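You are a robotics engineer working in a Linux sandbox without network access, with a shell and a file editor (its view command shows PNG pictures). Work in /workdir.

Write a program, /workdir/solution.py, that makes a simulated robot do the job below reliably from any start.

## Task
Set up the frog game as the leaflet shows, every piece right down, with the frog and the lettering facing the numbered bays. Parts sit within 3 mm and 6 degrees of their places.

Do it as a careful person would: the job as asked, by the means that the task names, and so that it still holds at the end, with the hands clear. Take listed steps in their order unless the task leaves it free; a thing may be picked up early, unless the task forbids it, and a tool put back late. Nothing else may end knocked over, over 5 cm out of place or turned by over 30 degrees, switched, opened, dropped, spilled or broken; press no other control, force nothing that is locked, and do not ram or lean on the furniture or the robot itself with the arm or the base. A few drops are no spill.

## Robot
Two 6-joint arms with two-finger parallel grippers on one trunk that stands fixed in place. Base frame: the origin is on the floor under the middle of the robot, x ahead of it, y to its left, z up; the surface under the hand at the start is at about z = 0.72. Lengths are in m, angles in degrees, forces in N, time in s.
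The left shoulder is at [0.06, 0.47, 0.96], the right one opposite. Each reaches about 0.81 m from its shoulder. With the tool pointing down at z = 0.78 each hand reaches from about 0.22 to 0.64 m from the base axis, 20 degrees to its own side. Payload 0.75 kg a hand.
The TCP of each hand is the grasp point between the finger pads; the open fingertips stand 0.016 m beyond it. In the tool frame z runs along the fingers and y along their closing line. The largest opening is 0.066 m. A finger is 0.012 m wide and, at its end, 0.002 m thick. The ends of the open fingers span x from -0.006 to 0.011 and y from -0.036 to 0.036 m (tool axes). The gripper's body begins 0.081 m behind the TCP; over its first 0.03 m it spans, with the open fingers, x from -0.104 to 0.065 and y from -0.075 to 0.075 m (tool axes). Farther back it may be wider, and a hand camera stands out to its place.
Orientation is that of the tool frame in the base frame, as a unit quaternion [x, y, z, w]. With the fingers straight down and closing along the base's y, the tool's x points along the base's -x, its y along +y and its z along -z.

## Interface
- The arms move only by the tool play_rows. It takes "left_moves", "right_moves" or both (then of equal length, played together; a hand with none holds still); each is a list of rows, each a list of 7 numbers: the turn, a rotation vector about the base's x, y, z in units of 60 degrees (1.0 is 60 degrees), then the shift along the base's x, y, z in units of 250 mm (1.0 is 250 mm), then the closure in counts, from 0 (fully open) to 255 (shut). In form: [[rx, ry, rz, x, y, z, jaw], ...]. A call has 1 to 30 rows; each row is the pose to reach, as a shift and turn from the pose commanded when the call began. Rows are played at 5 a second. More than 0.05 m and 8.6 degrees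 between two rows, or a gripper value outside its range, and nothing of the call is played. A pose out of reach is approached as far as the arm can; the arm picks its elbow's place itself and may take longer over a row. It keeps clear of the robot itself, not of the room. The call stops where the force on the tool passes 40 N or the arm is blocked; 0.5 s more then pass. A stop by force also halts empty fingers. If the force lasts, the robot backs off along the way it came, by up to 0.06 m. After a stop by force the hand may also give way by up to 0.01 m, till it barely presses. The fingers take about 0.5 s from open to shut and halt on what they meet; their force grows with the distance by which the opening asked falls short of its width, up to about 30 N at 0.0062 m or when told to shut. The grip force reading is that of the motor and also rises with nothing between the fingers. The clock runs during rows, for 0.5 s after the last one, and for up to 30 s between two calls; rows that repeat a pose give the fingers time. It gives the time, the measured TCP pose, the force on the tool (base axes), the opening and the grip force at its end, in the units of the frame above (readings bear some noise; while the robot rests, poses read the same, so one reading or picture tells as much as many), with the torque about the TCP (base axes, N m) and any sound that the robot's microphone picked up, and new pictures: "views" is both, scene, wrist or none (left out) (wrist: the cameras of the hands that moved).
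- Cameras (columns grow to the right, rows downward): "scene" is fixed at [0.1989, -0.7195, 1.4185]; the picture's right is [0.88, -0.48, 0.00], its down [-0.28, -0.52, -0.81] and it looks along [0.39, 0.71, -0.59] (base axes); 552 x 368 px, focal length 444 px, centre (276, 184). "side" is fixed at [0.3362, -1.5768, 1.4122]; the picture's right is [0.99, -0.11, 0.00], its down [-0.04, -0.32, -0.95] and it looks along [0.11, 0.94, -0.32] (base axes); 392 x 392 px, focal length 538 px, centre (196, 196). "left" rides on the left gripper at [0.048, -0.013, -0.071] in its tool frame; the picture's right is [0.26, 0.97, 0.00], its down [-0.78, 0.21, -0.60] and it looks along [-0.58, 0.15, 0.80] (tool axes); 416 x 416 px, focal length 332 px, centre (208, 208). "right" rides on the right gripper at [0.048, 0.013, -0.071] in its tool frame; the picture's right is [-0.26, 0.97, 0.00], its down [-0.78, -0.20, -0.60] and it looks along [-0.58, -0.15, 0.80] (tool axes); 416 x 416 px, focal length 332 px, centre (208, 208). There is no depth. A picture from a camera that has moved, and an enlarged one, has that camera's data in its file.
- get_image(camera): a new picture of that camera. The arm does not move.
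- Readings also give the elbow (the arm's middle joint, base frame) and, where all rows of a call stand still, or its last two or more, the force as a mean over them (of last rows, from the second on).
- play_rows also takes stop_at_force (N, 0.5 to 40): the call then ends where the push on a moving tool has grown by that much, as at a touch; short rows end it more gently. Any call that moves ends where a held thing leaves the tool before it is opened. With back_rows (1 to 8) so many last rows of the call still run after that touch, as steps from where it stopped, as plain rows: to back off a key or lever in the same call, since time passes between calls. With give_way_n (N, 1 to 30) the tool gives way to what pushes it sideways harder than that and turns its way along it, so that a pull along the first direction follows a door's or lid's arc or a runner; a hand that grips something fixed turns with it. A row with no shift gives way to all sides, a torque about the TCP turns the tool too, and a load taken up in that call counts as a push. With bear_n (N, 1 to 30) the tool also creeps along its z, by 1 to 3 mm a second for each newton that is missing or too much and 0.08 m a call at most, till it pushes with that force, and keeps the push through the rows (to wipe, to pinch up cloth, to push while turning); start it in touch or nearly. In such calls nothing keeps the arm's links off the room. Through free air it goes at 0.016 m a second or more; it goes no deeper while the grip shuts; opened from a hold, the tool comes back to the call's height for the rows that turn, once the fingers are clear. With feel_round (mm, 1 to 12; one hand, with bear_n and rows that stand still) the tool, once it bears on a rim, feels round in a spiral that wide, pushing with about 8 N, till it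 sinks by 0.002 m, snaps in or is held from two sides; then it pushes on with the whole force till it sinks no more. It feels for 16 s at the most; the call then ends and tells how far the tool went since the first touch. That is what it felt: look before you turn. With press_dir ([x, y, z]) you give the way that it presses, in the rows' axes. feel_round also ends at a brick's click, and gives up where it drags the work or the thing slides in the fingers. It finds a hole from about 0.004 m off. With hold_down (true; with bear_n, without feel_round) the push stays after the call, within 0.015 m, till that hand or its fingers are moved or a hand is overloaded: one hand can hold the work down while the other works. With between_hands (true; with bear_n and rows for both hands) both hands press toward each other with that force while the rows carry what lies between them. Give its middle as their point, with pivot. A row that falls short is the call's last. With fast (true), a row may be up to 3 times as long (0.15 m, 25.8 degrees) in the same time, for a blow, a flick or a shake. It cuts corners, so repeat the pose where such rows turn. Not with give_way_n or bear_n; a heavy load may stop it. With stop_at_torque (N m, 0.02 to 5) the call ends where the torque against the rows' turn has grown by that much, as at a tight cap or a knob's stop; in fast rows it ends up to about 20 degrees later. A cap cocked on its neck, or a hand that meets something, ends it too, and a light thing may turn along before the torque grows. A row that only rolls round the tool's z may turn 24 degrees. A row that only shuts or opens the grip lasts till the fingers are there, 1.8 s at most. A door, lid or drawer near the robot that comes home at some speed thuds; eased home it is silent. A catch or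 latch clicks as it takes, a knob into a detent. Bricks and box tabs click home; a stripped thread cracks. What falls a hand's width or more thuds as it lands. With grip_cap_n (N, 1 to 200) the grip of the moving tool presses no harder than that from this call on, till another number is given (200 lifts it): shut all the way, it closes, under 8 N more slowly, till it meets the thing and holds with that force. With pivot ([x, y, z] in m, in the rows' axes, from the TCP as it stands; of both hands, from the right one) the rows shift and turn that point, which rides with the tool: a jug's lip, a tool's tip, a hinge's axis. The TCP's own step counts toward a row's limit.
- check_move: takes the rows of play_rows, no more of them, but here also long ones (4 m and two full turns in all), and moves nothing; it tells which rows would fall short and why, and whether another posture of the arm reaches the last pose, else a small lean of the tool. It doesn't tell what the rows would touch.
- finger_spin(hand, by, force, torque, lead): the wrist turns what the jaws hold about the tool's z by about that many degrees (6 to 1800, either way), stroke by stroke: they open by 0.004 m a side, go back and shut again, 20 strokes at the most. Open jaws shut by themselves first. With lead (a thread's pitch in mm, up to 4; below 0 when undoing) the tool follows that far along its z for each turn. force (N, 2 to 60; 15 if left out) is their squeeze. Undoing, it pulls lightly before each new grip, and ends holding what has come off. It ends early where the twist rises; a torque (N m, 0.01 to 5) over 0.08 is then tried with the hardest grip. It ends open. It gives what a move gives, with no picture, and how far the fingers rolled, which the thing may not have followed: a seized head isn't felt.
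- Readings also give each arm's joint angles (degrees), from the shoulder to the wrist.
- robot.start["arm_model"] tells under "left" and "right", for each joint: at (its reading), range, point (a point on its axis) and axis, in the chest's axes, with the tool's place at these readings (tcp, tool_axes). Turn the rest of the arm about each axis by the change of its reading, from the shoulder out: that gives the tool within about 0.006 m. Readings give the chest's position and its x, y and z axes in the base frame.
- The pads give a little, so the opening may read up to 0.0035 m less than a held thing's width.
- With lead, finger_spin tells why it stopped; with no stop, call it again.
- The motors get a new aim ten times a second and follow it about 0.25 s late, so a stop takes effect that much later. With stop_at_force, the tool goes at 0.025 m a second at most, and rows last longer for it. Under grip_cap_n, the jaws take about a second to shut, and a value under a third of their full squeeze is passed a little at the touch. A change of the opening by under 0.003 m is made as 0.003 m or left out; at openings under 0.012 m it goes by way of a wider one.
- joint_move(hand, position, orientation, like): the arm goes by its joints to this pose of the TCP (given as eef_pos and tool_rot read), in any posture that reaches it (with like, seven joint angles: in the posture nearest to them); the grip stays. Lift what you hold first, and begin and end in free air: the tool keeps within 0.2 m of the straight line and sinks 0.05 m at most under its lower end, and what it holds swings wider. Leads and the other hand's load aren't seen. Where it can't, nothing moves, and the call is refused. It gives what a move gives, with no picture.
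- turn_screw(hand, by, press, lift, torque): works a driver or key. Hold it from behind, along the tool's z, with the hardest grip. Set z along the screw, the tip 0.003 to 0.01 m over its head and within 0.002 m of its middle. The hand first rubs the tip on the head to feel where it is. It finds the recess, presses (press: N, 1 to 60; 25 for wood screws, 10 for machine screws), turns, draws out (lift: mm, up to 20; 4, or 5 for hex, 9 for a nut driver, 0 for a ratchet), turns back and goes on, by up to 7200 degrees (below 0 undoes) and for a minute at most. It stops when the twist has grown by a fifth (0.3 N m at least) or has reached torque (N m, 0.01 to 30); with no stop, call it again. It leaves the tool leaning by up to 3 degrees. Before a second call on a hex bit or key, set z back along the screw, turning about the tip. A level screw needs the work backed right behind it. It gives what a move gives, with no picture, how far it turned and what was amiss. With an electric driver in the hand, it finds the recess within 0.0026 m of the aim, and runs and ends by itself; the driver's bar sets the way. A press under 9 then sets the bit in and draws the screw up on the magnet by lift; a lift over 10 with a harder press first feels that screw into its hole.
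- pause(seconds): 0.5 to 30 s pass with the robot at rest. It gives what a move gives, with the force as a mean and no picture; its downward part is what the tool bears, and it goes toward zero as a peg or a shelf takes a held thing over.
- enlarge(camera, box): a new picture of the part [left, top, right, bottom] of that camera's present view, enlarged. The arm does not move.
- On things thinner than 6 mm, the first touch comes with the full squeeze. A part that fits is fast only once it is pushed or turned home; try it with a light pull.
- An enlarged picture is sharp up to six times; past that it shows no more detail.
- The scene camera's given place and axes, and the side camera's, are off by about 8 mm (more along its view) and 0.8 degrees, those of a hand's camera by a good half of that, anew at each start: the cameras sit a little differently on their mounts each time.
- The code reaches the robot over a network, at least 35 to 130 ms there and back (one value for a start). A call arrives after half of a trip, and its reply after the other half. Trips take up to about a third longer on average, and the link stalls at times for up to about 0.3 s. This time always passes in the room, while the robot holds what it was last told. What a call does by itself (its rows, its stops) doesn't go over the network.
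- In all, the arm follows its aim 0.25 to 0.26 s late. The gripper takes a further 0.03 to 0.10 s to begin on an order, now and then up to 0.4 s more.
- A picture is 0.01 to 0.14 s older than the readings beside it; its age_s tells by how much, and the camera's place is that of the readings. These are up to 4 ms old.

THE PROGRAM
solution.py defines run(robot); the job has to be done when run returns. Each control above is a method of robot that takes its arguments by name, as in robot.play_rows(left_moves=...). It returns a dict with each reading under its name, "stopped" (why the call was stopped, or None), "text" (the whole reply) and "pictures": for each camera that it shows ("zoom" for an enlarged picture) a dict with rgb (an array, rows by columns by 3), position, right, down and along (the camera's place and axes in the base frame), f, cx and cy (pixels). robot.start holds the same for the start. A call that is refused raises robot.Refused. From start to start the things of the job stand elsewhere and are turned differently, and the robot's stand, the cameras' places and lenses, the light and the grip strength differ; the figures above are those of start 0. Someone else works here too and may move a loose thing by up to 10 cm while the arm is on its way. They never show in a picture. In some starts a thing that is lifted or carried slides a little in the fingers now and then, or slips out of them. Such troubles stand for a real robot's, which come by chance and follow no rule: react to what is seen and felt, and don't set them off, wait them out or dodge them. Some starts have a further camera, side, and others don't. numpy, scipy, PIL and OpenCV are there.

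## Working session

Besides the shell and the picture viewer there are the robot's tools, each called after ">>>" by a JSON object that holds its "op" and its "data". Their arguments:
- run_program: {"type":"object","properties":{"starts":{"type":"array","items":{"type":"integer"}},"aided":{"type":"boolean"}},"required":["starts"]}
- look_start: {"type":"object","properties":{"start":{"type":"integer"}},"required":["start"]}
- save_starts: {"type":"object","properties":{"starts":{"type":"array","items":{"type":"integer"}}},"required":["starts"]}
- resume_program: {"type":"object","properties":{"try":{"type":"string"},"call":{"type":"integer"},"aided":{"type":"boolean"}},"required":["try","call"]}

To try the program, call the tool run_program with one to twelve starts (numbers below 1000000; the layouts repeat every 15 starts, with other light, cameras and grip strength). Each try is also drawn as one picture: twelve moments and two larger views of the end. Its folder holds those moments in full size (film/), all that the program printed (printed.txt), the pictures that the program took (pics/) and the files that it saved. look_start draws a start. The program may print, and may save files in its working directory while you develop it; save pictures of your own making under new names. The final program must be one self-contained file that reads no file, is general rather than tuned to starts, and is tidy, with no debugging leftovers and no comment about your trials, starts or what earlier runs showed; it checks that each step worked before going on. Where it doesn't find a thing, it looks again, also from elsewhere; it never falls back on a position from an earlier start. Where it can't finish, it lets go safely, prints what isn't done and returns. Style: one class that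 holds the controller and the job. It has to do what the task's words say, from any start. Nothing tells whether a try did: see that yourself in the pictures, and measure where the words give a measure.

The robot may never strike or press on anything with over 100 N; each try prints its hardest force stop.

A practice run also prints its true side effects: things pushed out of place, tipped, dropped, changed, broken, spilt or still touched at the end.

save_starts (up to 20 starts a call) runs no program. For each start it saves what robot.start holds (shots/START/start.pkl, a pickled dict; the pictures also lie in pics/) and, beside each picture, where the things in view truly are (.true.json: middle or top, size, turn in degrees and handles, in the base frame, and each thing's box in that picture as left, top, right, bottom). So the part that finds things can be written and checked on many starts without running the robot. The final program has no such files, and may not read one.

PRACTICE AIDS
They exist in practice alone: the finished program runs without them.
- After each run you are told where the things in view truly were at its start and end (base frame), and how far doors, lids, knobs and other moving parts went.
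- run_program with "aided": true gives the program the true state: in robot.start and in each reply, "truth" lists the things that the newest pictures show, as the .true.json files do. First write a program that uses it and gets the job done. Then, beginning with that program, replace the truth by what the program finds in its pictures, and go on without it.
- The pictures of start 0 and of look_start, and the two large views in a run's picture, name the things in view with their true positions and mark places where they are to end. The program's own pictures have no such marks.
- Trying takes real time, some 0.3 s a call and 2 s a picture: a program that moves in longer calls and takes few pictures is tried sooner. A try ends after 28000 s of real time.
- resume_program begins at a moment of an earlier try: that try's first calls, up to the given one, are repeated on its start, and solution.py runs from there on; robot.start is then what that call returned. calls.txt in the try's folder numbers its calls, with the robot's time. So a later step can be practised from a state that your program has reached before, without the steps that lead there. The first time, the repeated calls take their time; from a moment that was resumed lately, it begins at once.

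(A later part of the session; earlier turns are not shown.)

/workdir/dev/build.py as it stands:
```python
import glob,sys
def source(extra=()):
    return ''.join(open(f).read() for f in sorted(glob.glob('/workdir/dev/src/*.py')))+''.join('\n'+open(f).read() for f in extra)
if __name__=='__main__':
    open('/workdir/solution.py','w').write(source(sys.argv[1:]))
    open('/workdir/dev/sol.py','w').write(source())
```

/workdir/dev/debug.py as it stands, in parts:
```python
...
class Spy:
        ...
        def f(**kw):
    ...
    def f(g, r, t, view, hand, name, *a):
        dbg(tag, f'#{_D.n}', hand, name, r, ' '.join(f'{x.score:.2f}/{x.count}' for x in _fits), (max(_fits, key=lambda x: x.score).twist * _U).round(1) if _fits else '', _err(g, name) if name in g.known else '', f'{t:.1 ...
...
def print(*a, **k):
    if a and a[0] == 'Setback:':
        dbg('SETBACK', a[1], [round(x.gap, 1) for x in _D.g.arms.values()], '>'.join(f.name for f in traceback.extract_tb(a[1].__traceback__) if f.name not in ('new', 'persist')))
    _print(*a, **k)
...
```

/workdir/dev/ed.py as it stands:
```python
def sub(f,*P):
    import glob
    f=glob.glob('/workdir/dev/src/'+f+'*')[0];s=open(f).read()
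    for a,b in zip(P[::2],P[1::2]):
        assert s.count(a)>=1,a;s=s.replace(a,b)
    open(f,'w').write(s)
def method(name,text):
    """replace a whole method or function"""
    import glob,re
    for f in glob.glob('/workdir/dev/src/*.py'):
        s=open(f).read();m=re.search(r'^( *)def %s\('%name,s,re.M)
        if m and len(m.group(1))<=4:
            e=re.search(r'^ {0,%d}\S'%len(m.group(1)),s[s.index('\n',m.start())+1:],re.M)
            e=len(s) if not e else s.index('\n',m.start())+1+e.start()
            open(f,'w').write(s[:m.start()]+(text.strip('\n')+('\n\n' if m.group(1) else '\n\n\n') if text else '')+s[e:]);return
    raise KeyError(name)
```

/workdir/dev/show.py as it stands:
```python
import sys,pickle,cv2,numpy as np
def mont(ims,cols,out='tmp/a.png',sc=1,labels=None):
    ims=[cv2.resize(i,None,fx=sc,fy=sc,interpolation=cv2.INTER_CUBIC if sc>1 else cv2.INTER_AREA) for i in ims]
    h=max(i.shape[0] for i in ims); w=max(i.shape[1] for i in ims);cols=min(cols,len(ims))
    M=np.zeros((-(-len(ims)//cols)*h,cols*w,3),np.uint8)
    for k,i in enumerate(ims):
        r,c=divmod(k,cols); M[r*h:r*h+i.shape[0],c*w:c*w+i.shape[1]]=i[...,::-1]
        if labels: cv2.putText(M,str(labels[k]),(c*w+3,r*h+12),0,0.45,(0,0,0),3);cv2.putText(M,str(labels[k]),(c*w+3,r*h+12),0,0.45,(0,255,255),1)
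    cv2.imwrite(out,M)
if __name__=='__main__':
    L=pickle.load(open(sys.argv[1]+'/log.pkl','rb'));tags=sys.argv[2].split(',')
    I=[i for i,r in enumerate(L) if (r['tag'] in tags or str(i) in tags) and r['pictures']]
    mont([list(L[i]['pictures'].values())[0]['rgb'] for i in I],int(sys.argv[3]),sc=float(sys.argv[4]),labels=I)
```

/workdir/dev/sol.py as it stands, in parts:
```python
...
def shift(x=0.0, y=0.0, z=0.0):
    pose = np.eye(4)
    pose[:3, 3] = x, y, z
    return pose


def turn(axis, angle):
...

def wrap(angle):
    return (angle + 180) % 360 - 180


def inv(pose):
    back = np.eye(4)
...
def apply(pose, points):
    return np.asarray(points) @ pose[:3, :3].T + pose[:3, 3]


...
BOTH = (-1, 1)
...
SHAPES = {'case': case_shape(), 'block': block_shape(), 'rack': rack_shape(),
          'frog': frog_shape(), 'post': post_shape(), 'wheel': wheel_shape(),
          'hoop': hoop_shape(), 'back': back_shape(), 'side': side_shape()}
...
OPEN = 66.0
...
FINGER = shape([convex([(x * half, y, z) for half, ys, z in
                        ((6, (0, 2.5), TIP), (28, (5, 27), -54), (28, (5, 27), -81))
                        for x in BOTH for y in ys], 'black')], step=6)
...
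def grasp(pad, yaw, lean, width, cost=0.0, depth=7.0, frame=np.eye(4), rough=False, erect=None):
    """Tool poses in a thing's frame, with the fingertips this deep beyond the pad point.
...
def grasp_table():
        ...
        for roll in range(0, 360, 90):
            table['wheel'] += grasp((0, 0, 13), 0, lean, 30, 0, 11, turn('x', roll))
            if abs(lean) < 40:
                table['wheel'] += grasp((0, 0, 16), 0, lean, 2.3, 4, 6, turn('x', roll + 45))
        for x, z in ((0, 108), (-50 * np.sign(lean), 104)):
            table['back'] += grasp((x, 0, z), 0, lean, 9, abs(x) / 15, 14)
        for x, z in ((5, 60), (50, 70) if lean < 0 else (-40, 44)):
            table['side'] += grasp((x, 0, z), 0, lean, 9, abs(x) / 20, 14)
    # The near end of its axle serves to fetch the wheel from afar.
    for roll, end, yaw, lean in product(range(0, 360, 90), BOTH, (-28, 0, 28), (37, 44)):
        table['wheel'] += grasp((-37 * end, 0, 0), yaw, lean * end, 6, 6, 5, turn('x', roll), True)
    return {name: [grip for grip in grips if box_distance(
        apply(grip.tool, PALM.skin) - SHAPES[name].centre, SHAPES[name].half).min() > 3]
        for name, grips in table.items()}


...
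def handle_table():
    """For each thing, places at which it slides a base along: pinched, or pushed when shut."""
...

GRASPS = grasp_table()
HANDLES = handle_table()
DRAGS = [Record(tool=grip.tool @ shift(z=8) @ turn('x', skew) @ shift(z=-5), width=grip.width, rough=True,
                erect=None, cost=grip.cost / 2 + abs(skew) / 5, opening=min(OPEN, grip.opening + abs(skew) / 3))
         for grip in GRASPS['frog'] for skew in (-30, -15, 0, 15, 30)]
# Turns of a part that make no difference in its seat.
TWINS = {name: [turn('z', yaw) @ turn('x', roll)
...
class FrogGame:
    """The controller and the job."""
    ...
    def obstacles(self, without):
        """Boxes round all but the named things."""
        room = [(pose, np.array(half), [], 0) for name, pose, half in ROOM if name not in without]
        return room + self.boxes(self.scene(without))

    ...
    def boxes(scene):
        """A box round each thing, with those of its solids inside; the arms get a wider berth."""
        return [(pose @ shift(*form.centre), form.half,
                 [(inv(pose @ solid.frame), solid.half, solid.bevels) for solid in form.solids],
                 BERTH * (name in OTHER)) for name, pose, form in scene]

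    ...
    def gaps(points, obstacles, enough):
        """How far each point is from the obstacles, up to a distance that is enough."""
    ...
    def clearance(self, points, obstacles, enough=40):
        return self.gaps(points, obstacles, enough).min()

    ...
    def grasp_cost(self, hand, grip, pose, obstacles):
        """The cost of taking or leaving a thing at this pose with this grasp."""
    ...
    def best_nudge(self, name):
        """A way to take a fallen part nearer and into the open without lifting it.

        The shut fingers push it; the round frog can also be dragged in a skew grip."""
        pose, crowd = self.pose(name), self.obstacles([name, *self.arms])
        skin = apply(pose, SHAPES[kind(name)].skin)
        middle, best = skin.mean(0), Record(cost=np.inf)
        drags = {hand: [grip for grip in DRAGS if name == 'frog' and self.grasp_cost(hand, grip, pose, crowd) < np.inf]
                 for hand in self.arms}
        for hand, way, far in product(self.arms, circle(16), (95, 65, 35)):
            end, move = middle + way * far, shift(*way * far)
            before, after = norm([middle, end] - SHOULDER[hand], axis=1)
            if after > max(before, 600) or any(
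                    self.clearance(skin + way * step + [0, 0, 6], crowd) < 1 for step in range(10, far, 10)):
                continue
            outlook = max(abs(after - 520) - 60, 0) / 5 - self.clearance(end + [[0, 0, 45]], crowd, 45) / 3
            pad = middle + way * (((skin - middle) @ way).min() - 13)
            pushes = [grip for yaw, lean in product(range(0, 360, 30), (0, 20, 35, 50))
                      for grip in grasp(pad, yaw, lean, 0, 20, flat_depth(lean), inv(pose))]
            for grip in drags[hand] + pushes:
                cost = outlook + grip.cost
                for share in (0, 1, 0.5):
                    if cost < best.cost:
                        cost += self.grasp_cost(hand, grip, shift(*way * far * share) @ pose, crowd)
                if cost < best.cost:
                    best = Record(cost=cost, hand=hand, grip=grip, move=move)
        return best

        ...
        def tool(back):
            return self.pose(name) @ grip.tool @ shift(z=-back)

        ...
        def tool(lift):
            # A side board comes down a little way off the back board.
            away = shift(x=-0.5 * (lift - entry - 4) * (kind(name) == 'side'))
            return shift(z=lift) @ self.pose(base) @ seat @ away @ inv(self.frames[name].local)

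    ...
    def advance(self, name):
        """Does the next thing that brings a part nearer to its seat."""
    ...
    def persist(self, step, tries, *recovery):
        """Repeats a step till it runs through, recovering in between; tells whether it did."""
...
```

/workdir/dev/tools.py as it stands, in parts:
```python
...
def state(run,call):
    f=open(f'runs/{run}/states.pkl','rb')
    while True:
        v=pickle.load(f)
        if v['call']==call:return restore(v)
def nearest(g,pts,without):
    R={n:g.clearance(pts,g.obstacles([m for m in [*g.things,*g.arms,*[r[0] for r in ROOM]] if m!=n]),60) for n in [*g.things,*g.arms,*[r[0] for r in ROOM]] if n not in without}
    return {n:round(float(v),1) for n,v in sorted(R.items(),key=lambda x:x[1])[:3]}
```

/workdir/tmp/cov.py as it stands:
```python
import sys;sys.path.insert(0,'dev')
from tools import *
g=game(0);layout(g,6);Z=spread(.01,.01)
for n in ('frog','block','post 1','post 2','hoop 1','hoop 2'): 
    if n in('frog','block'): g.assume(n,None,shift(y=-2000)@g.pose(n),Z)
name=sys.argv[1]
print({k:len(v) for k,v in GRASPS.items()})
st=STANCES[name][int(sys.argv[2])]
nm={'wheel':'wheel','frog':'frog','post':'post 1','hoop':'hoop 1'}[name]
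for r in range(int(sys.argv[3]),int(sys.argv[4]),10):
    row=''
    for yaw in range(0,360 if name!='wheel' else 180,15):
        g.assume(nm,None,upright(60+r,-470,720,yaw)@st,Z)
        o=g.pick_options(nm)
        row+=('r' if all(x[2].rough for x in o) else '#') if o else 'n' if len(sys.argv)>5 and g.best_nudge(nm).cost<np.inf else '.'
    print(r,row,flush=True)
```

View /workdir/tmp/m.png

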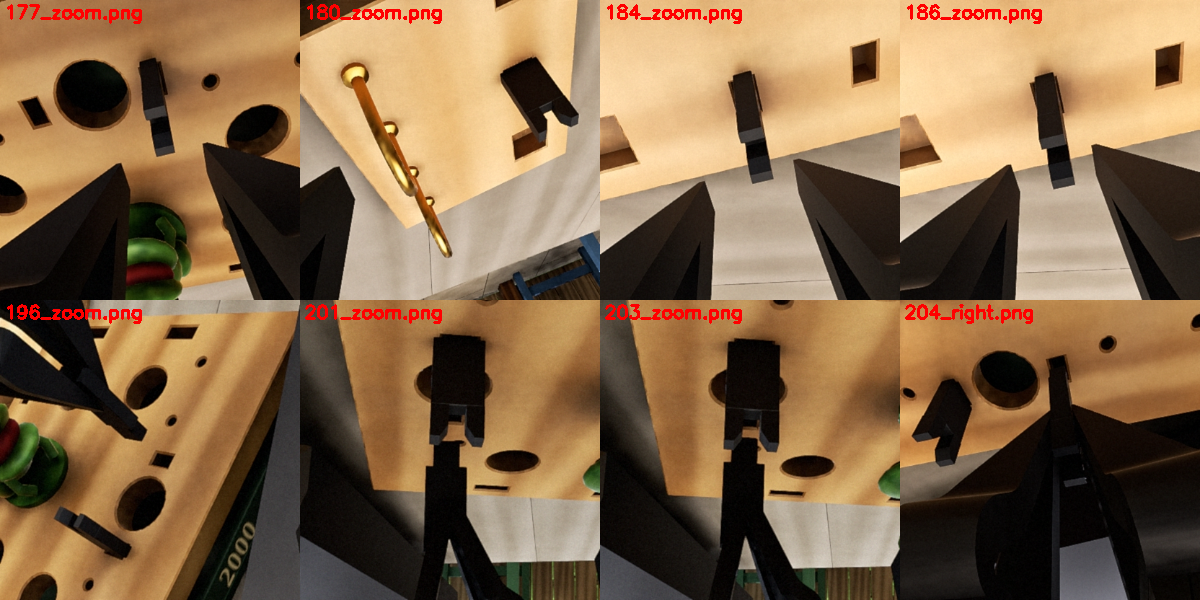

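```bash
cd /workdir; python3 - <<'E'
import glob,cv2,numpy as np
F=sorted(glob.glob('runs/051_start383/pics/*.png'))[62:70]
ims=[cv2.putText(cv2.resize(cv2.imread(f),(300,300)),f.split('/')[-1],(4,18),0,.6,(0,0,255),2) for f in F]
cv2.imwrite('tmp/m.png',np.vstack([np.hstack(ims[:4]),np.hstack(ims[4:])]))
E
cat runs/051_start383/pics/225_zoom.json | cut -c1-500
```

```text
{"position": [0.551, 0.1255, 0.8575], "right": [-0.8854, -0.4295, 0.1779], "down": [-0.4321, 0.9014, 0.0262], "along": [-0.1717, -0.0537, -0.9837], "f": 524.0, "cx": 111.6, "cy": 328.4, "age_s": 0.029}
```

View /workdir/tmp/m.png

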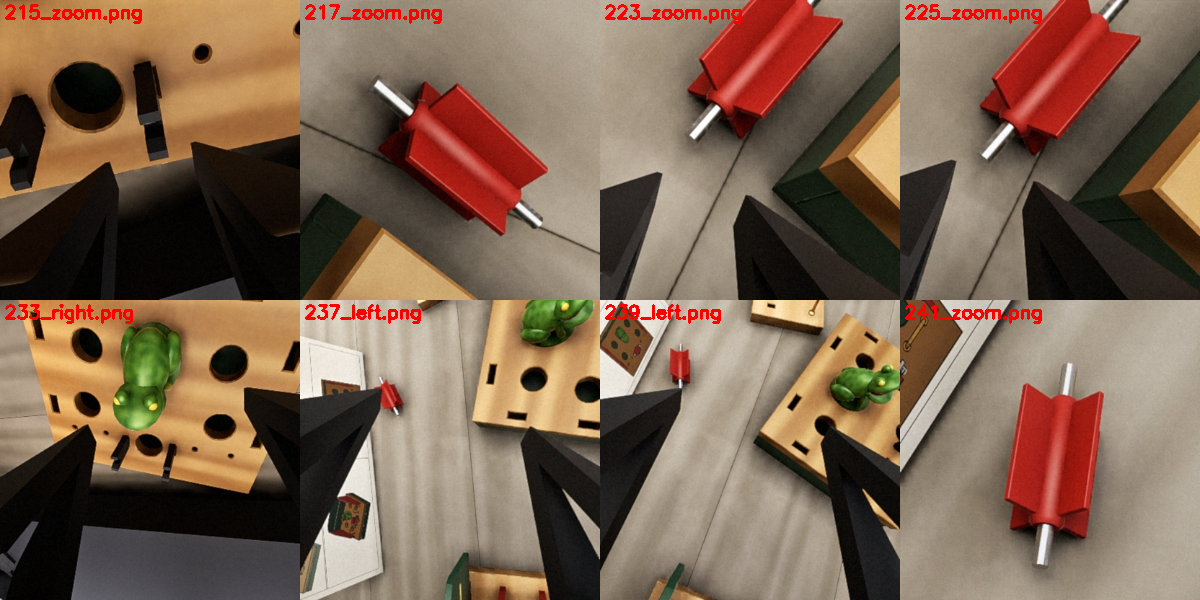

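```bash
cd /workdir; cat > tmp/e.py <<'E'
import sys;sys.path.insert(0,'dev')
from ed import *
sub('20',"""    # The near end of its axle serves to fetch the wheel from afar.
    for roll, end, yaw, lean in product(range(0, 360, 90), BOTH, (-28, 0, 28), (37, 44)):
        table['wheel'] += grasp((-37 * end, 0, 0), yaw, lean * end, 6, 6, 5, turn('x', roll), True)
""","")
sub('20',"""GRASPS = grasp_table()
HANDLES = handle_table()
DRAGS = [Record(tool=grip.tool @ shift(z=8) @ turn('x', skew) @ shift(z=-5), width=grip.width, rough=True,
                erect=None, cost=grip.cost / 2 + abs(skew) / 5, opening=min(OPEN, grip.opening + abs(skew) / 3))
         for grip in GRASPS['frog'] for skew in (-30, -15, 0, 15, 30)]
""","""def drag_table():
    \"\"\"Poor grips that still drag a part along: the frog askew, the wheel by an end of its axle.\"\"\"
    frog = [Record(tool=grip.tool @ shift(z=8) @ turn('x', skew) @ shift(z=-5), width=grip.width, rough=True,
                   erect=None, cost=grip.cost / 2 + abs(skew) / 5, opening=min(OPEN, grip.opening + abs(skew) / 3))
            for grip in GRASPS['frog'] for skew in (-30, -15, 0, 15, 30)]
    wheel = [grip for roll, end, skew, lean in product(range(0, 360, 90), BOTH, range(-24, 25, 12), (37, 44))
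             for grip in grasp((-34 * end, 0, 0), skew, lean * end, 6, 25 + abs(skew) / 3, 6, turn('x', roll), True)]
    return {'frog': frog, 'wheel': wheel}


GRASPS = grasp_table()
HANDLES = handle_table()
DRAGS = drag_table()
""")
sub('50',"""        The shut fingers push it; the round frog can also be dragged in a skew grip.\"\"\"""","""        The shut fingers push it; the frog and the wheel can also be dragged.\"\"\"""")
sub('50',"""[grip for grip in DRAGS if name == 'frog' and self.grasp_cost(""","""[grip for grip in DRAGS.get(name, ()) if self.grasp_cost(""")
sub('10',"""def wrap(angle):
    return (angle + 180) % 360 - 180


""","")
E
python3 tmp/e.py; grep -n "wrap(" dev/src/*.py dev/k*.py dev/debug.py | grep -v "_wrap" | cut -c1-120; OMP_NUM_THREADS=1 python3 tmp/cov.py wheel 0 710 760 n; cat > tmp/a.py <<'E'
import sys;sys.path.insert(0,'dev')
from tools import *
own=FrogGame.boxes([('wheel',np.eye(4),SHAPES['wheel'])])
for grip in DRAGS['wheel'][:20:2]:
    pts=np.vstack([apply(grip.tool@turn('z',r)@shift(y=grip.opening/2),FINGER.skin) for r in (0,180)])
    print(grip.tool[:3,2],FrogGame.gaps(pts,own,20).min().round(1),end=';')
g=state('047_start365',193);g.inspect=None
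g=state('047_start365',263);p=g.best_nudge('wheel');print(p.cost,p.cost<np.inf and (p.move[:3,3],p.grip.tool[:3,2]))
E
OMP_NUM_THREADS=1 python3 tmp/a.py
```

```text
{'frog': 210, 'post': 252, 'wheel': 176, 'hoop': 346, 'back': 88, 'side': 135}
710 n###########
720 nnn#######nn
730 nnn..#.#..nn
740 n...........
750 ............
[-0.55  0.24 -0.8 ] 1.2;[-0.63  0.28 -0.72] 2.0;[-0.59  0.13 -0.8 ] 3.4;[-0.68  0.14 -0.72] 3.9;[-0.6  0.  -0.8] 5.7;[-0.69  0.   -0.72] 6.0;[-0.59 -0.13 -0.8 ] 3.4;[-0.68 -0.14 -0.72] 3.9;[-0.55 -0.24 -0.8 ] 1.2;[-0.63 -0.28 -0.72] 2.0;inf False
```

```bash
cd /workdir; cat > tmp/e.py <<'E'
import sys;sys.path.insert(0,'dev')
from ed import *
sub('20',"""    wheel = [grip for roll, end, skew, lean in product(range(0, 360, 90), BOTH, range(-24, 25, 12), (37, 44))
             for grip in grasp((-34 * end, 0, 0), skew, lean * end, 6, 25 + abs(skew) / 3, 6, turn('x', roll), True)]
""","""    wheel = [grip for roll, end, skew, lean in product(range(0, 360, 90), BOTH, range(-24, 25, 8), (38, 42, 46))
             for grip in grasp((-34 - abs(skew) / 12, 0, 0), skew, lean, 6, abs(skew) / 2, 6,
                               turn('z', 90 - 90 * end) @ turn('x', roll), True)]
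""")
E
python3 tmp/e.py; OMP_NUM_THREADS=1 python3 tmp/cov.py wheel 0 720 760 n;  cat > tmp/a.py <<'E'
import sys;sys.path.insert(0,'dev')
from tools import *
g=state('047_start365',263);t=time.time();p=g.best_nudge('wheel');print(p.cost,p.cost<np.inf and (p.move[:3,3],p.grip.tool[:3,2],p.grip.cost),time.time()-t)
pose=g.pose('wheel');crowd=g.obstacles(['wheel',*g.arms])
print([round(x.cost,1) for x in DRAGS['wheel'] if g.grasp_cost('right',x,pose,crowd)<np.inf])
print(nearest(g,apply(pose,SHAPES['wheel'].skin)+[0,0,6],['wheel',*g.arms]))
E
OMP_NUM_THREADS=1 python3 tmp/a.py
```

```text
{'frog': 210, 'post': 252, 'wheel': 176, 'hoop': 346, 'back': 88, 'side': 135}
720 nnn#######nn
730 nnn..#.#..nn
740 nn.........n
750 ............
inf False 0.04909992218017578
[11.4, 11.4, 6.8, 6.8, 7.4, 7.4, 2.3, 2.3, 2.8, 2.8, 6.3, 10.3, 10.3, 10.8, 10.8, 14.8, 14.8, 15.4, 15.4]
{'leaflet': -13.8, 'table': 8.7, 'case': 60.0}
```

```bash
cd /workdir; cat > tmp/e.py <<'E'
import sys;sys.path.insert(0,'dev')
from ed import *
sub('50',"""        middle, best = skin.mean(0), Record(cost=np.inf)
""","""        middle, best = skin.mean(0), Record(cost=np.inf)
        # The part may already lie in the zone that is kept clear round the leaflet.
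        solid = self.obstacles([name, 'leaflet', *self.arms])
""")
sub('50',"""self.clearance(skin + way * step + [0, 0, 6], crowd) < 1""","""self.clearance(skin + way * step + [0, 0, 6], solid) < 1""")
E
python3 tmp/e.py; OMP_NUM_THREADS=1 python3 tmp/a.py | head -1; awk 'length>120' dev/src/*.py; cat > dev/xr.py <<'E'
RESUME=('047_start365',193)
def experiment(g):
    def step():
        for _ in range(12):
            if 'wheel' not in g.done: g.advance('wheel')
    print(g.persist(step, 6, g.take_stock), g.done)
E
python3 dev/build.py dev/debug.py dev/xr.py
```

```text
22.17638673781033 (array([-67.18, -67.18,   0.  ]), array([ 0.69, -0.2 , -0.69]), 11.3856) 0.7419350147247314
```

>>> {"op": "resume_program", "data": {"try": "047_start365", "call": 193, "aided": true}}

```text
start 365: the program ran to its end; ended at 615 s after 64 calls; force stops 0; side effects: none; picture: runs/053_start365/film.png
truly, at the start (base frame, m): frog game case middle [0.373, -0.011, 0.751], turned 14.0 degrees; back board middle [0.678, 0.289, 0.795], turned -73.0 degrees; side board middle [0.625, 0.273, 0.778], turned -73.0 degrees; side board middle [0.572, 0.258, 0.778], turned -73.0 degrees; brass hoop middle [0.432, -0.296, 0.763], turned -127.0 degrees; mill post middle [0.511, -0.325, 0.758], turned -127.0 degrees; brass hoop middle [0.377, -0.367, 0.763], turned -127.0 degrees; mill post middle [0.48, -0.364, 0.758], turned -127.0 degrees; mill wheel middle [0.677, -0.196, 0.735], turned -158.0 degrees; iron frog middle [0.65, -0.399, 0.765], turned -64.0 degrees; fittings block middle [0.44, -0.359, 0.731], turned -127.0 degrees
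truly, at the end (base frame, m): frog game case middle [0.373, -0.011, 0.751], turned 14.0 degrees; back board middle [0.678, 0.289, 0.795], turned -73.0 degrees; side board middle [0.625, 0.273, 0.778], turned -73.0 degrees; side board middle [0.572, 0.258, 0.778], turned -73.0 degrees; brass hoop middle [0.432, -0.296, 0.763], turned -127.0 degrees; mill post middle [0.359, -0.087, 0.797], turned 14.0 degrees; brass hoop middle [0.377, -0.367, 0.763], turned -127.0 degrees; mill post middle [0.42, -0.072, 0.797], turned -167.0 degrees; mill wheel middle [0.39, -0.079, 0.816], turned -166.0 degrees; iron frog middle [0.365, 0.022, 0.812], turned 14.0 degrees; fittings block middle [0.44, -0.359, 0.731], turned -127.0 degrees
True {'frog', 'post 1', 'wheel', 'post 2'}
calls 257 pics 22 cpu 20
```

```bash
cd /workdir; rm -rf 053_start* keep/src_054; cp -r dev/src keep/src_054; python3 dev/build.py; cp solution.py keep/solution_054_clean.py; python3 dev/build.py dev/debug.py
```

```text
(no output)
```

>>> {"op": "run_program", "data": {"starts": [394,395,396,397,398,399,400,401,402,403,404,405], "aided": true}}

```text
start 394: the program ran to its end; ended at 1361 s after 546 calls; force stops 0; side effects: none; picture: runs/054_start394/film.png
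truly, at the start (base frame, m): frog game case middle [0.385, 0.062, 0.751], turned 177.0 degrees; back board middle [0.576, 0.388, 0.795], turned -97.0 degrees; side board middle [0.522, 0.395, 0.778], turned -97.0 degrees; side board middle [0.467, 0.402, 0.778], turned -97.0 degrees; brass hoop middle [0.449, -0.135, 0.763], turned -97.0 degrees; mill post middle [0.531, -0.121, 0.758], turned -97.0 degrees; brass hoop middle [0.437, -0.225, 0.763], turned -97.0 degrees; mill post middle [0.525, -0.171, 0.758], turned -97.0 degrees; mill wheel middle [0.647, -0.213, 0.735], turned 112.0 degrees; iron frog middle [0.57, -0.329, 0.765], turned -74.0 degrees; fittings block middle [0.487, -0.186, 0.731], turned -97.0 degrees
truly, at the end (base frame, m): frog game case middle [0.472, 0.046, 0.751], turned -171.0 degrees; back board middle [0.488, -0.056, 0.834], turned -171.0 degrees; side board middle [0.35, 0.013, 0.817], turned -81.0 degrees; side board middle [0.597, 0.052, 0.817], turned -81.0 degrees; brass hoop middle [0.54, 0.12, 0.802], turned -171.0 degrees; mill post middle [0.491, 0.12, 0.797], turned 9.0 degrees; brass hoop middle [0.382, 0.094, 0.802], turned 9.0 degrees; mill post middle [0.43, 0.11, 0.797], turned 9.0 degrees; mill wheel middle [0.46, 0.114, 0.816], turned 9.0 degrees; iron frog middle [0.477, 0.012, 0.812], turned -171.0 degrees
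Setback: the case is not where it was
The game is set up.
calls 546 pics 167 cpu 66

start 395: the program ran to its end; ended at 1152 s after 434 calls; force stops 0; side effects: none; picture: runs/054_start395/film.png
truly, at the start (base frame, m): frog game case middle [0.373, -0.011, 0.751], turned 14.0 degrees; back board middle [0.678, 0.289, 0.795], turned -73.0 degrees; side board middle [0.625, 0.273, 0.778], turned -73.0 degrees; side board middle [0.572, 0.258, 0.778], turned -73.0 degrees; brass hoop middle [0.432, -0.296, 0.763], turned -127.0 degrees; mill post middle [0.511, -0.325, 0.758], turned -127.0 degrees; brass hoop middle [0.377, -0.367, 0.763], turned -127.0 degrees; mill post middle [0.48, -0.364, 0.758], turned -127.0 degrees; mill wheel middle [0.677, -0.196, 0.735], turned -158.0 degrees; iron frog middle [0.65, -0.399, 0.765], turned -64.0 degrees; fittings block middle [0.44, -0.359, 0.731], turned -127.0 degrees
truly, at the end (base frame, m): frog game case middle [0.37, -0.021, 0.751], turned 12.0 degrees; back board middle [0.348, 0.08, 0.834], turned 12.0 degrees; side board middle [0.489, 0.019, 0.817], turned 102.0 degrees; side board middle [0.245, -0.033, 0.817], turned 102.0 degrees; brass hoop middle [0.304, -0.098, 0.802], turned 12.0 degrees; mill post middle [0.353, -0.096, 0.797], turned 12.0 degrees; brass hoop middle [0.46, -0.064, 0.802], turned 12.0 degrees; mill post middle [0.414, -0.083, 0.797], turned 12.0 degrees; mill wheel middle [0.383, -0.089, 0.816], turned -167.0 degrees; iron frog middle [0.362, 0.013, 0.812], turned 12.0 degrees; fittings block middle [0.44, -0.359, 0.731], turned -127.0 degrees
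Setback: the frog is not where it was
Setback: there is no clear way
Setback: there is no clear way
The game is set up.
calls 434 pics 145 cpu 163

start 396: the program ran to its end; ended at 1350 s after 549 calls; force stops 0; side effects: none; picture: runs/054_start396/film.png
truly, at the start (base frame, m): frog game case middle [0.474, 0.082, 0.751], turned -169.0 degrees; back board middle [0.724, 0.354, 0.795], turned -98.0 degrees; side board middle [0.67, 0.361, 0.778], turned -98.0 degrees; side board middle [0.615, 0.368, 0.778], turned -98.0 degrees; brass hoop middle [0.585, -0.232, 0.763], turned -85.0 degrees; mill post middle [0.663, -0.2, 0.758], turned -85.0 degrees; brass hoop middle [0.593, -0.321, 0.763], turned -85.0 degrees; mill post middle [0.667, -0.25, 0.758], turned -85.0 degrees; mill wheel middle [0.405, -0.141, 0.735], turned -91.0 degrees; iron frog middle [0.456, -0.292, 0.765], turned -48.0 degrees
truly, at the end (base frame, m): frog game case middle [0.55, 0.072, 0.751], turned -175.0 degrees; back board middle [0.56, -0.03, 0.834], turned -175.0 degrees; side board middle [0.427, 0.047, 0.817], turned -84.0 degrees; side board middle [0.675, 0.071, 0.817], turned -85.0 degrees; brass hoop middle [0.623, 0.142, 0.802], turned -174.0 degrees; mill post middle [0.573, 0.145, 0.797], turned 5.0 degrees; brass hoop middle [0.464, 0.126, 0.802], turned -174.0 degrees; mill post middle [0.512, 0.139, 0.797], turned 5.0 degrees; mill wheel middle [0.542, 0.141, 0.816], turned -175.0 degrees; iron frog middle [0.553, 0.038, 0.812], turned -175.0 degrees
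Setback: the case is not where it was
The game is set up.
calls 549 pics 171 cpu 54

start 397: the program ran to its end; ended at 1205 s after 480 calls; force stops 0; side effects: none; picture: runs/054_start397/film.png
truly, at the start (base frame, m): frog game case middle [0.547, 0.036, 0.751], turned -95.0 degrees; back board middle [0.53, 0.361, 0.795], turned -93.0 degrees; side board middle [0.476, 0.364, 0.778], turned -93.0 degrees; side board middle [0.421, 0.367, 0.778], turned -93.0 degrees; brass hoop middle [0.45, -0.202, 0.763], turned -98.0 degrees; mill post middle [0.533, -0.188, 0.758], turned -98.0 degrees; brass hoop middle [0.438, -0.291, 0.763], turned -98.0 degrees; mill post middle [0.526, -0.237, 0.758], turned -98.0 degrees; mill wheel middle [0.672, -0.223, 0.735], turned 69.0 degrees; iron frog middle [0.284, 0.004, 0.765], turned 97.0 degrees; fittings block middle [0.489, -0.252, 0.731], turned -98.0 degrees
truly, at the end (base frame, m): frog game case middle [0.486, 0.099, 0.751], turned -102.0 degrees; back board middle [0.587, 0.078, 0.834], turned -102.0 degrees; side board middle [0.474, -0.026, 0.817], turned -12.0 degrees; side board middle [0.524, 0.218, 0.817], turned -12.0 degrees; brass hoop middle [0.441, 0.189, 0.802], turned -101.0 degrees; mill post middle [0.424, 0.143, 0.797], turned -102.0 degrees; brass hoop middle [0.409, 0.033, 0.802], turned 78.0 degrees; mill post middle [0.411, 0.083, 0.797], turned -102.0 degrees; mill wheel middle [0.418, 0.114, 0.816], turned 78.0 degrees; iron frog middle [0.519, 0.092, 0.812], turned -102.0 degrees; board rack middle [0.476, 0.364, 0.731], turned -93.0 degrees
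Setback: the case is not where it was
The game is set up.
calls 480 pics 153 cpu 51

start 398: the program ran to its end; ended at 1313 s after 553 calls; force stops 1, the hardest at 40 N; side effects: none; picture: runs/054_start398/film.png
truly, at the start (base frame, m): frog game case middle [0.336, 0.105, 0.751], turned -107.0 degrees; back board middle [0.549, 0.424, 0.795], turned -93.0 degrees; side board middle [0.494, 0.427, 0.778], turned -93.0 degrees; side board middle [0.439, 0.43, 0.778], turned -93.0 degrees; brass hoop middle [0.537, -0.105, 0.763], turned -88.0 degrees; mill post middle [0.616, -0.077, 0.758], turned -88.0 degrees; brass hoop middle [0.541, -0.195, 0.763], turned -88.0 degrees; mill post middle [0.618, -0.127, 0.758], turned -88.0 degrees; mill wheel middle [0.536, 0.057, 0.735], turned -104.0 degrees; iron frog middle [0.307, -0.197, 0.765], turned 175.0 degrees; board rack middle [0.494, 0.427, 0.731], turned -93.0 degrees
truly, at the end (base frame, m): frog game case middle [0.346, 0.097, 0.751], turned -101.0 degrees; back board middle [0.447, 0.077, 0.834], turned -101.0 degrees; side board middle [0.335, -0.028, 0.817], turned -11.0 degrees; side board middle [0.383, 0.217, 0.817], turned -11.0 degrees; brass hoop middle [0.3, 0.187, 0.802], turned -101.0 degrees; mill post middle [0.283, 0.141, 0.797], turned -101.0 degrees; brass hoop middle [0.27, 0.03, 0.802], turned 79.0 degrees; mill post middle [0.271, 0.08, 0.797], turned -101.0 degrees; mill wheel middle [0.277, 0.109, 0.816], turned -101.0 degrees; iron frog middle [0.379, 0.09, 0.812], turned -101.0 degrees; board rack middle [0.494, 0.427, 0.731], turned -93.0 degrees
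Setback: the right arm was stopped
The game is set up.
calls 553 pics 175 cpu 59

start 399: the program ran to its end; ended at 1500 s after 617 calls; force stops 0; side effects: none; picture: runs/054_start399/film.png
truly, at the start (base frame, m): frog game case middle [0.556, 0.105, 0.751], turned 97.0 degrees; back board middle [0.647, 0.426, 0.795], turned -75.0 degrees; side board middle [0.594, 0.412, 0.778], turned -75.0 degrees; side board middle [0.541, 0.398, 0.778], turned -75.0 degrees; brass hoop middle [0.45, -0.118, 0.763], turned -97.0 degrees; mill post middle [0.532, -0.103, 0.758], turned -97.0 degrees; brass hoop middle [0.439, -0.207, 0.763], turned -97.0 degrees; mill post middle [0.526, -0.153, 0.758], turned -97.0 degrees; mill wheel middle [0.707, -0.224, 0.735], turned -169.0 degrees; iron frog middle [0.582, -0.34, 0.765], turned -101.0 degrees; fittings block middle [0.489, -0.168, 0.731], turned -97.0 degrees; board rack middle [0.594, 0.412, 0.731], turned -75.0 degrees
truly, at the end (base frame, m): frog game case middle [0.561, 0.086, 0.751], turned 103.0 degrees; back board middle [0.46, 0.062, 0.834], turned 103.0 degrees; side board middle [0.519, 0.204, 0.817], turned -167.0 degrees; side board middle [0.576, -0.039, 0.817], turned -167.0 degrees; brass hoop middle [0.639, 0.022, 0.802], turned 103.0 degrees; mill post middle [0.636, 0.071, 0.797], turned -77.0 degrees; brass hoop middle [0.602, 0.178, 0.802], turned 103.0 degrees; mill post middle [0.621, 0.132, 0.797], turned -77.0 degrees; mill wheel middle [0.628, 0.103, 0.816], turned -77.0 degrees; iron frog middle [0.527, 0.078, 0.812], turned 103.0 degrees
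Setback: the wheel is not where it was
Setback: the right arm was stopped
The game is set up.
calls 617 pics 196 cpu 93

start 400: the program ran to its end; ended at 1489 s after 602 calls; force stops 0; side effects: none; picture: runs/054_start400/film.png
truly, at the start (base frame, m): frog game case middle [0.467, 0.123, 0.751], turned -172.0 degrees; back board middle [0.645, 0.413, 0.795], turned -101.0 degrees; side board middle [0.591, 0.423, 0.778], turned -101.0 degrees; side board middle [0.537, 0.434, 0.778], turned -101.0 degrees; brass hoop middle [0.388, -0.156, 0.763], turned -99.0 degrees; mill post middle [0.471, -0.144, 0.758], turned -99.0 degrees; brass hoop middle [0.373, -0.245, 0.763], turned -99.0 degrees; mill post middle [0.463, -0.194, 0.758], turned -99.0 degrees; mill wheel middle [0.597, -0.261, 0.735], turned 81.0 degrees; iron frog middle [0.581, -0.093, 0.765], turned 31.0 degrees; fittings block middle [0.425, -0.208, 0.731], turned -99.0 degrees
truly, at the end (base frame, m): frog game case middle [0.464, 0.119, 0.751], turned -167.0 degrees; back board middle [0.487, 0.019, 0.834], turned -167.0 degrees; side board middle [0.345, 0.078, 0.817], turned -77.0 degrees; side board middle [0.588, 0.134, 0.817], turned -77.0 degrees; brass hoop middle [0.528, 0.197, 0.802], turned -167.0 degrees; mill post middle [0.479, 0.194, 0.797], turned 13.0 degrees; brass hoop middle [0.372, 0.161, 0.802], turned -167.0 degrees; mill post middle [0.418, 0.18, 0.797], turned 13.0 degrees; mill wheel middle [0.448, 0.187, 0.816], turned 13.0 degrees; iron frog middle [0.472, 0.086, 0.812], turned -167.0 degrees
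Setback: the frog is not where it was
Setback: the frog has turned in the fingers
The game is set up.
calls 602 pics 185 cpu 87

start 401: the program ran to its end; ended at 1153 s after 475 calls; force stops 1, the hardest at 40 N; side effects: none; picture: runs/054_start401/film.png
truly, at the start (base frame, m): frog game case middle [0.478, 0.019, 0.751], turned -91.0 degrees; back board middle [0.508, 0.355, 0.795], turned -108.0 degrees; side board middle [0.456, 0.372, 0.778], turned -108.0 degrees; side board middle [0.404, 0.389, 0.778], turned -108.0 degrees; brass hoop middle [0.4, -0.213, 0.763], turned -90.0 degrees; mill post middle [0.48, -0.188, 0.758], turned -90.0 degrees; brass hoop middle [0.4, -0.303, 0.763], turned -90.0 degrees; mill post middle [0.48, -0.238, 0.758], turned -90.0 degrees; mill wheel middle [0.584, -0.241, 0.735], turned -82.0 degrees; iron frog middle [0.766, -0.259, 0.765], turned -116.0 degrees; fittings block middle [0.445, -0.258, 0.731], turned -90.0 degrees; board rack middle [0.456, 0.372, 0.731], turned -108.0 degrees
truly, at the end (base frame, m): frog game case middle [0.499, 0.028, 0.751], turned -86.0 degrees; back board middle [0.602, 0.036, 0.834], turned -86.0 degrees; side board middle [0.522, -0.095, 0.817], turned 4.0 degrees; side board middle [0.503, 0.154, 0.817], turned 5.0 degrees; brass hoop middle [0.431, 0.103, 0.802], turned -86.0 degrees; mill post middle [0.427, 0.054, 0.797], turned -86.0 degrees; brass hoop middle [0.443, -0.056, 0.802], turned 94.0 degrees; mill post middle [0.431, -0.008, 0.797], turned 94.0 degrees; mill wheel middle [0.429, 0.023, 0.816], turned -86.0 degrees; iron frog middle [0.533, 0.031, 0.812], turned -86.0 degrees; board rack middle [0.456, 0.372, 0.731], turned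 -108.0 degrees; fittings block middle [0.444, -0.258, 0.731], turned -90.0 degrees
Setback: the post 2 did not go in
The game is set up.
calls 475 pics 151 cpu 49

start 402: the program ran to its end; ended at 937 s after 386 calls; force stops 0; side effects: none; picture: runs/054_start402/film.png
truly, at the start (base frame, m): frog game case middle [0.38, 0.058, 0.751], turned -99.0 degrees; back board middle [0.574, 0.37, 0.795], turned -109.0 degrees; side board middle [0.522, 0.387, 0.778], turned -109.0 degrees; side board middle [0.469, 0.405, 0.778], turned -109.0 degrees; brass hoop middle [0.579, -0.245, 0.763], turned -82.0 degrees; mill post middle [0.655, -0.209, 0.758], turned -82.0 degrees; brass hoop middle [0.591, -0.334, 0.763], turned -82.0 degrees; mill post middle [0.662, -0.259, 0.758], turned -82.0 degrees; mill wheel middle [0.458, -0.198, 0.735], turned -78.0 degrees; iron frog middle [0.319, -0.173, 0.765], turned 168.0 degrees
truly, at the end (base frame, m): frog game case middle [0.38, 0.058, 0.751], turned -104.0 degrees; back board middle [0.48, 0.034, 0.834], turned -104.0 degrees; side board middle [0.363, -0.067, 0.817], turned -14.0 degrees; side board middle [0.422, 0.176, 0.817], turned -14.0 degrees; brass hoop middle [0.338, 0.15, 0.802], turned -104.0 degrees; mill post middle [0.318, 0.104, 0.797], turned -104.0 degrees; brass hoop middle [0.3, -0.005, 0.802], turned -104.0 degrees; mill post middle [0.304, 0.044, 0.797], turned -103.0 degrees; mill wheel middle [0.311, 0.075, 0.816], turned -103.0 degrees; iron frog middle [0.413, 0.05, 0.812], turned -103.0 degrees
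The game is set up.
calls 386 pics 131 cpu 35

start 403: the program ran to its end; ended at 1123 s after 474 calls; force stops 0; side effects: none; picture: runs/054_start403/film.png
truly, at the start (base frame, m): frog game case middle [0.495, -0.062, 0.751], turned 21.0 degrees; back board middle [0.446, 0.246, 0.795], turned -102.0 degrees; side board middle [0.392, 0.257, 0.778], turned -102.0 degrees; side board middle [0.338, 0.268, 0.778], turned -102.0 degrees; brass hoop middle [0.449, -0.326, 0.763], turned -91.0 degrees; mill post middle [0.529, -0.302, 0.758], turned -91.0 degrees; brass hoop middle [0.447, -0.416, 0.763], turned -91.0 degrees; mill post middle [0.528, -0.352, 0.758], turned -91.0 degrees; mill wheel middle [0.71, -0.333, 0.735], turned 150.0 degrees; iron frog middle [0.526, -0.427, 0.773], turned -91.0 degrees; fittings block middle [0.493, -0.372, 0.731], turned -91.0 degrees; board rack middle [0.392, 0.257, 0.731], turned -102.0 degrees
truly, at the end (base frame, m): frog game case middle [0.497, -0.091, 0.751], turned 15.0 degrees; back board middle [0.47, 0.008, 0.834], turned 14.0 degrees; side board middle [0.614, -0.047, 0.817], turned 105.0 degrees; side board middle [0.372, -0.11, 0.817], turned 105.0 degrees; brass hoop middle [0.435, -0.172, 0.802], turned 15.0 degrees; mill post middle [0.484, -0.167, 0.797], turned 16.0 degrees; brass hoop middle [0.589, -0.131, 0.802], turned -166.0 degrees; mill post middle [0.544, -0.151, 0.797], turned 15.0 degrees; mill wheel middle [0.514, -0.158, 0.816], turned -166.0 degrees; iron frog middle [0.488, -0.059, 0.812], turned 15.0 degrees; board rack middle [0.392, 0.256, 0.731], turned -102.0 degrees; fittings block middle [0.493, -0.372, 0.731], turned -91.0 degrees
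Setback: the case is not where it was
Setback: the left arm was stopped
The game is set up.
calls 474 pics 156 cpu 54

start 404: the program ran to its end; ended at 1136 s after 459 calls; force stops 0; side effects: none; picture: runs/054_start404/film.png
truly, at the start (base frame, m): frog game case middle [0.508, 0.064, 0.751], turned -98.0 degrees; back board middle [0.483, 0.376, 0.795], turned -118.0 degrees; side board middle [0.434, 0.402, 0.778], turned -118.0 degrees; side board middle [0.386, 0.428, 0.778], turned -118.0 degrees; brass hoop middle [0.378, -0.167, 0.763], turned -95.0 degrees; mill post middle [0.46, -0.149, 0.758], turned -95.0 degrees; brass hoop middle [0.37, -0.257, 0.763], turned -95.0 degrees; mill post middle [0.456, -0.199, 0.758], turned -95.0 degrees; mill wheel middle [0.559, -0.203, 0.735], turned -158.0 degrees; iron frog middle [0.563, -0.374, 0.765], turned 172.0 degrees; fittings block middle [0.419, -0.216, 0.731], turned -95.0 degrees; board rack middle [0.434, 0.402, 0.731], turned -118.0 degrees
truly, at the end (base frame, m): frog game case middle [0.517, 0.052, 0.751], turned -105.0 degrees; back board middle [0.617, 0.025, 0.834], turned -105.0 degrees; side board middle [0.498, -0.072, 0.817], turned -15.0 degrees; side board middle [0.563, 0.169, 0.817], turned -15.0 degrees; brass hoop middle [0.478, 0.145, 0.802], turned -105.0 degrees; mill post middle [0.458, 0.1, 0.797], turned 75.0 degrees; brass hoop middle [0.437, -0.009, 0.802], turned 75.0 degrees; mill post middle [0.442, 0.041, 0.797], turned 75.0 degrees; mill wheel middle [0.449, 0.07, 0.816], turned -106.0 degrees; iron frog middle [0.55, 0.043, 0.812], turned -105.0 degrees; board rack middle [0.436, 0.402, 0.731], turned -118.0 degrees
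Setback: the left arm was stopped
The game is set up.
calls 459 pics 148 cpu 52

start 405: the program ran to its end; ended at 1031 s after 421 calls; force stops 0; side effects: none; picture: runs/054_start405/film.png
truly, at the start (base frame, m): frog game case middle [0.503, 0.09, 0.751], turned 3.0 degrees; back board middle [0.582, 0.418, 0.795], turned -75.0 degrees; side board middle [0.529, 0.404, 0.778], turned -75.0 degrees; side board middle [0.476, 0.389, 0.778], turned -75.0 degrees; brass hoop middle [0.443, -0.202, 0.763], turned -108.0 degrees; mill post middle [0.527, -0.203, 0.758], turned -108.0 degrees; brass hoop middle [0.416, -0.288, 0.763], turned -108.0 degrees; mill post middle [0.512, -0.25, 0.758], turned -108.0 degrees; mill wheel middle [0.53, -0.09, 0.735], turned -174.0 degrees; iron frog middle [0.779, -0.27, 0.765], turned 12.0 degrees; board rack middle [0.529, 0.404, 0.731], turned -75.0 degrees; fittings block middle [0.472, -0.259, 0.731], turned -108.0 degrees
truly, at the end (base frame, m): frog game case middle [0.506, 0.088, 0.751], turned 3.0 degrees; back board middle [0.501, 0.191, 0.834], turned 2.0 degrees; side board middle [0.63, 0.107, 0.817], turned 93.0 degrees; side board middle [0.38, 0.096, 0.817], turned 93.0 degrees; brass hoop middle [0.428, 0.022, 0.802], turned 3.0 degrees; mill post middle [0.478, 0.017, 0.797], turned 3.0 degrees; brass hoop middle [0.588, 0.029, 0.802], turned 2.0 degrees; mill post middle [0.54, 0.02, 0.797], turned -178.0 degrees; mill wheel middle [0.508, 0.019, 0.816], turned 3.0 degrees; iron frog middle [0.504, 0.122, 0.812], turned 3.0 degrees
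The game is set up.
calls 421 pics 134 cpu 42
```

```bash
cd /workdir; rm -rf 054_start*; for s in 054_start398 054_start401 050_start371; do echo == $s; grep -E "SLIDE|SLID |TAKE|SEAT|settle|force on the tool" runs/$s/dbg.txt | grep -B3 -A1 "force on the tool" | sed -E 's/ +/ /g; s/: the force on.*\}/ FORCE/' | cut -c1-150; done; grep -E "SLID|TAKE|SEAT|SETBACK|STAND" runs/054_start395/dbg.txt | tail -16 | sed -E 's/ +/ /g' | cut -c1-130
```

```text
== 054_start398
[230 542s] SLID (305.8,168.7,782.0 y-94.2)
[233 549s] SLIDE right case case w 54 at [113. 43.45 2.8 ] (305.7,168.7,782.0 y-94.2) -> (324.4,-76.9,782.0 y-103.2)
[241 571s] settle right [0.92 0.56 1.29] [-0.05 0.15 -0.07] [ 66. 58. 48. -15. 69. 75.]
[243 575s] REPLY play_rows stopped in row 9 (right hand) FORCE [2.6, 0.2, 1.2] [-11.1, -25.6, 2.1]
[247 582s] SLID (309.4,155.0,782.0 y-95.4)
== 054_start401
[416 1024s] settle left [ 0.97 -0.18 0.37] [-0.02 0.05 0.04] [ 41. 16. 109. 1. 55. 33.]
[428 1048s] SLIDE left case case w 39 at [74.46 9.82 2.8 ] (314.4,94.3,782.0 y-97.7) -> (435.5,51.8,782.0 y-79.7)
[435 1070s] settle left [-0.84 -1.15 0.39] [ 0.31 -0.06 -0.12] [ 57. 39. 88. 14. 41. 137.]
[438 1080s] REPLY play_rows stopped in row 8 (left hand) FORCE [4.9, -4.2, 1.5] [1.7, 1.3, 1.0]
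[442 1087s] SLID (440.7,46.3,782.0 y-75.8)
== 050_start371
[444 1062s] settle left [-0.4 -0.52 0.38] [ 0.23 -0. 0.14] [ 40. 14. 112. 1. 54. 34.]
[456 1086s] SLIDE left case case w 39 at [74.46 9.82 2.8 ] (311.6,103.3,782.0 y-95.8) -> (406.5,35.7,782.0 y-82.3)
[465 1119s] settle left [ 0.11 -0.41 -0.4 ] [ 0.12 -0.07 -0.12] [ 57. 38. 91. 13. 40. 139.]
[467 1128s] REPLY play_rows stopped in row 30 (left hand) FORCE [3.7, -5.0, 1.4] [0.0, 0.6, -2.0]
[471 1134s] SLID (412.8,34.6,782.0 y-79.0)
[243 577s] TAKE right hoop 1 w 6 cost 0.0 z [ 0. -0. -1.] (424.1,-301.2,742.9 y-128.1)
[252 601s] SEAT right hoop 1 case (305.4,-94.7,782.1 y13.0)
[276 659s] TAKE left back board w 9 cost 5.89 z [ 0.18 -0.62 -0.77] (676.7,281.3,743.0 y-74.0)
[285 683s] SEAT left back board case (345.8,84.0,782.1 y13.0)
[312 750s] SLIDE left case case w 39 at [-76. 10. 3.] (368.8,-16.0,782.1 y13.1) -> (361.9,183.9,782.1 y-17.7)
[327 794s] SLID (347.6,178.1,782.0 y-23.0)
[330 802s] TAKE left side board 2 w 9 cost 0.89 z [ 0.09 -0.33 -0.94] (623.7,265.9,743.0 y-74.1)
[339 824s] SEAT left side board 2 case (468.1,141.9,782.0 y67.0)
[364 883s] TAKE left side board 1 w 9 cost 1.69 z [ 0.14 -0.48 -0.87] (571.2,250.4,743.0 y-74.1)
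[373 904s] SEAT left side board 1 case (238.5,239.6,782.1 y67.0)
[374 910s] SETBACK there is no clear way [8.0, 66.0] set_up>advance>seat>travel
[377 946s] SEAT left side board 1 case (238.5,239.6,782.0 y67.0)
[378 951s] SETBACK there is no clear way [8.0, 66.0] set_up>advance>seat>travel
[381 987s] SEAT left side board 1 case (238.4,239.6,782.0 y67.0)
[406 1080s] SLIDE left case case w 39 at [-74.46 9.82 2.8 ] (348.5,178.5,782.0 y-23.0) -> (359.0,-23.4,782.0 y6.9)
[420 1123s] SLID (365.1,-25.5,782.0 y11.1)
```

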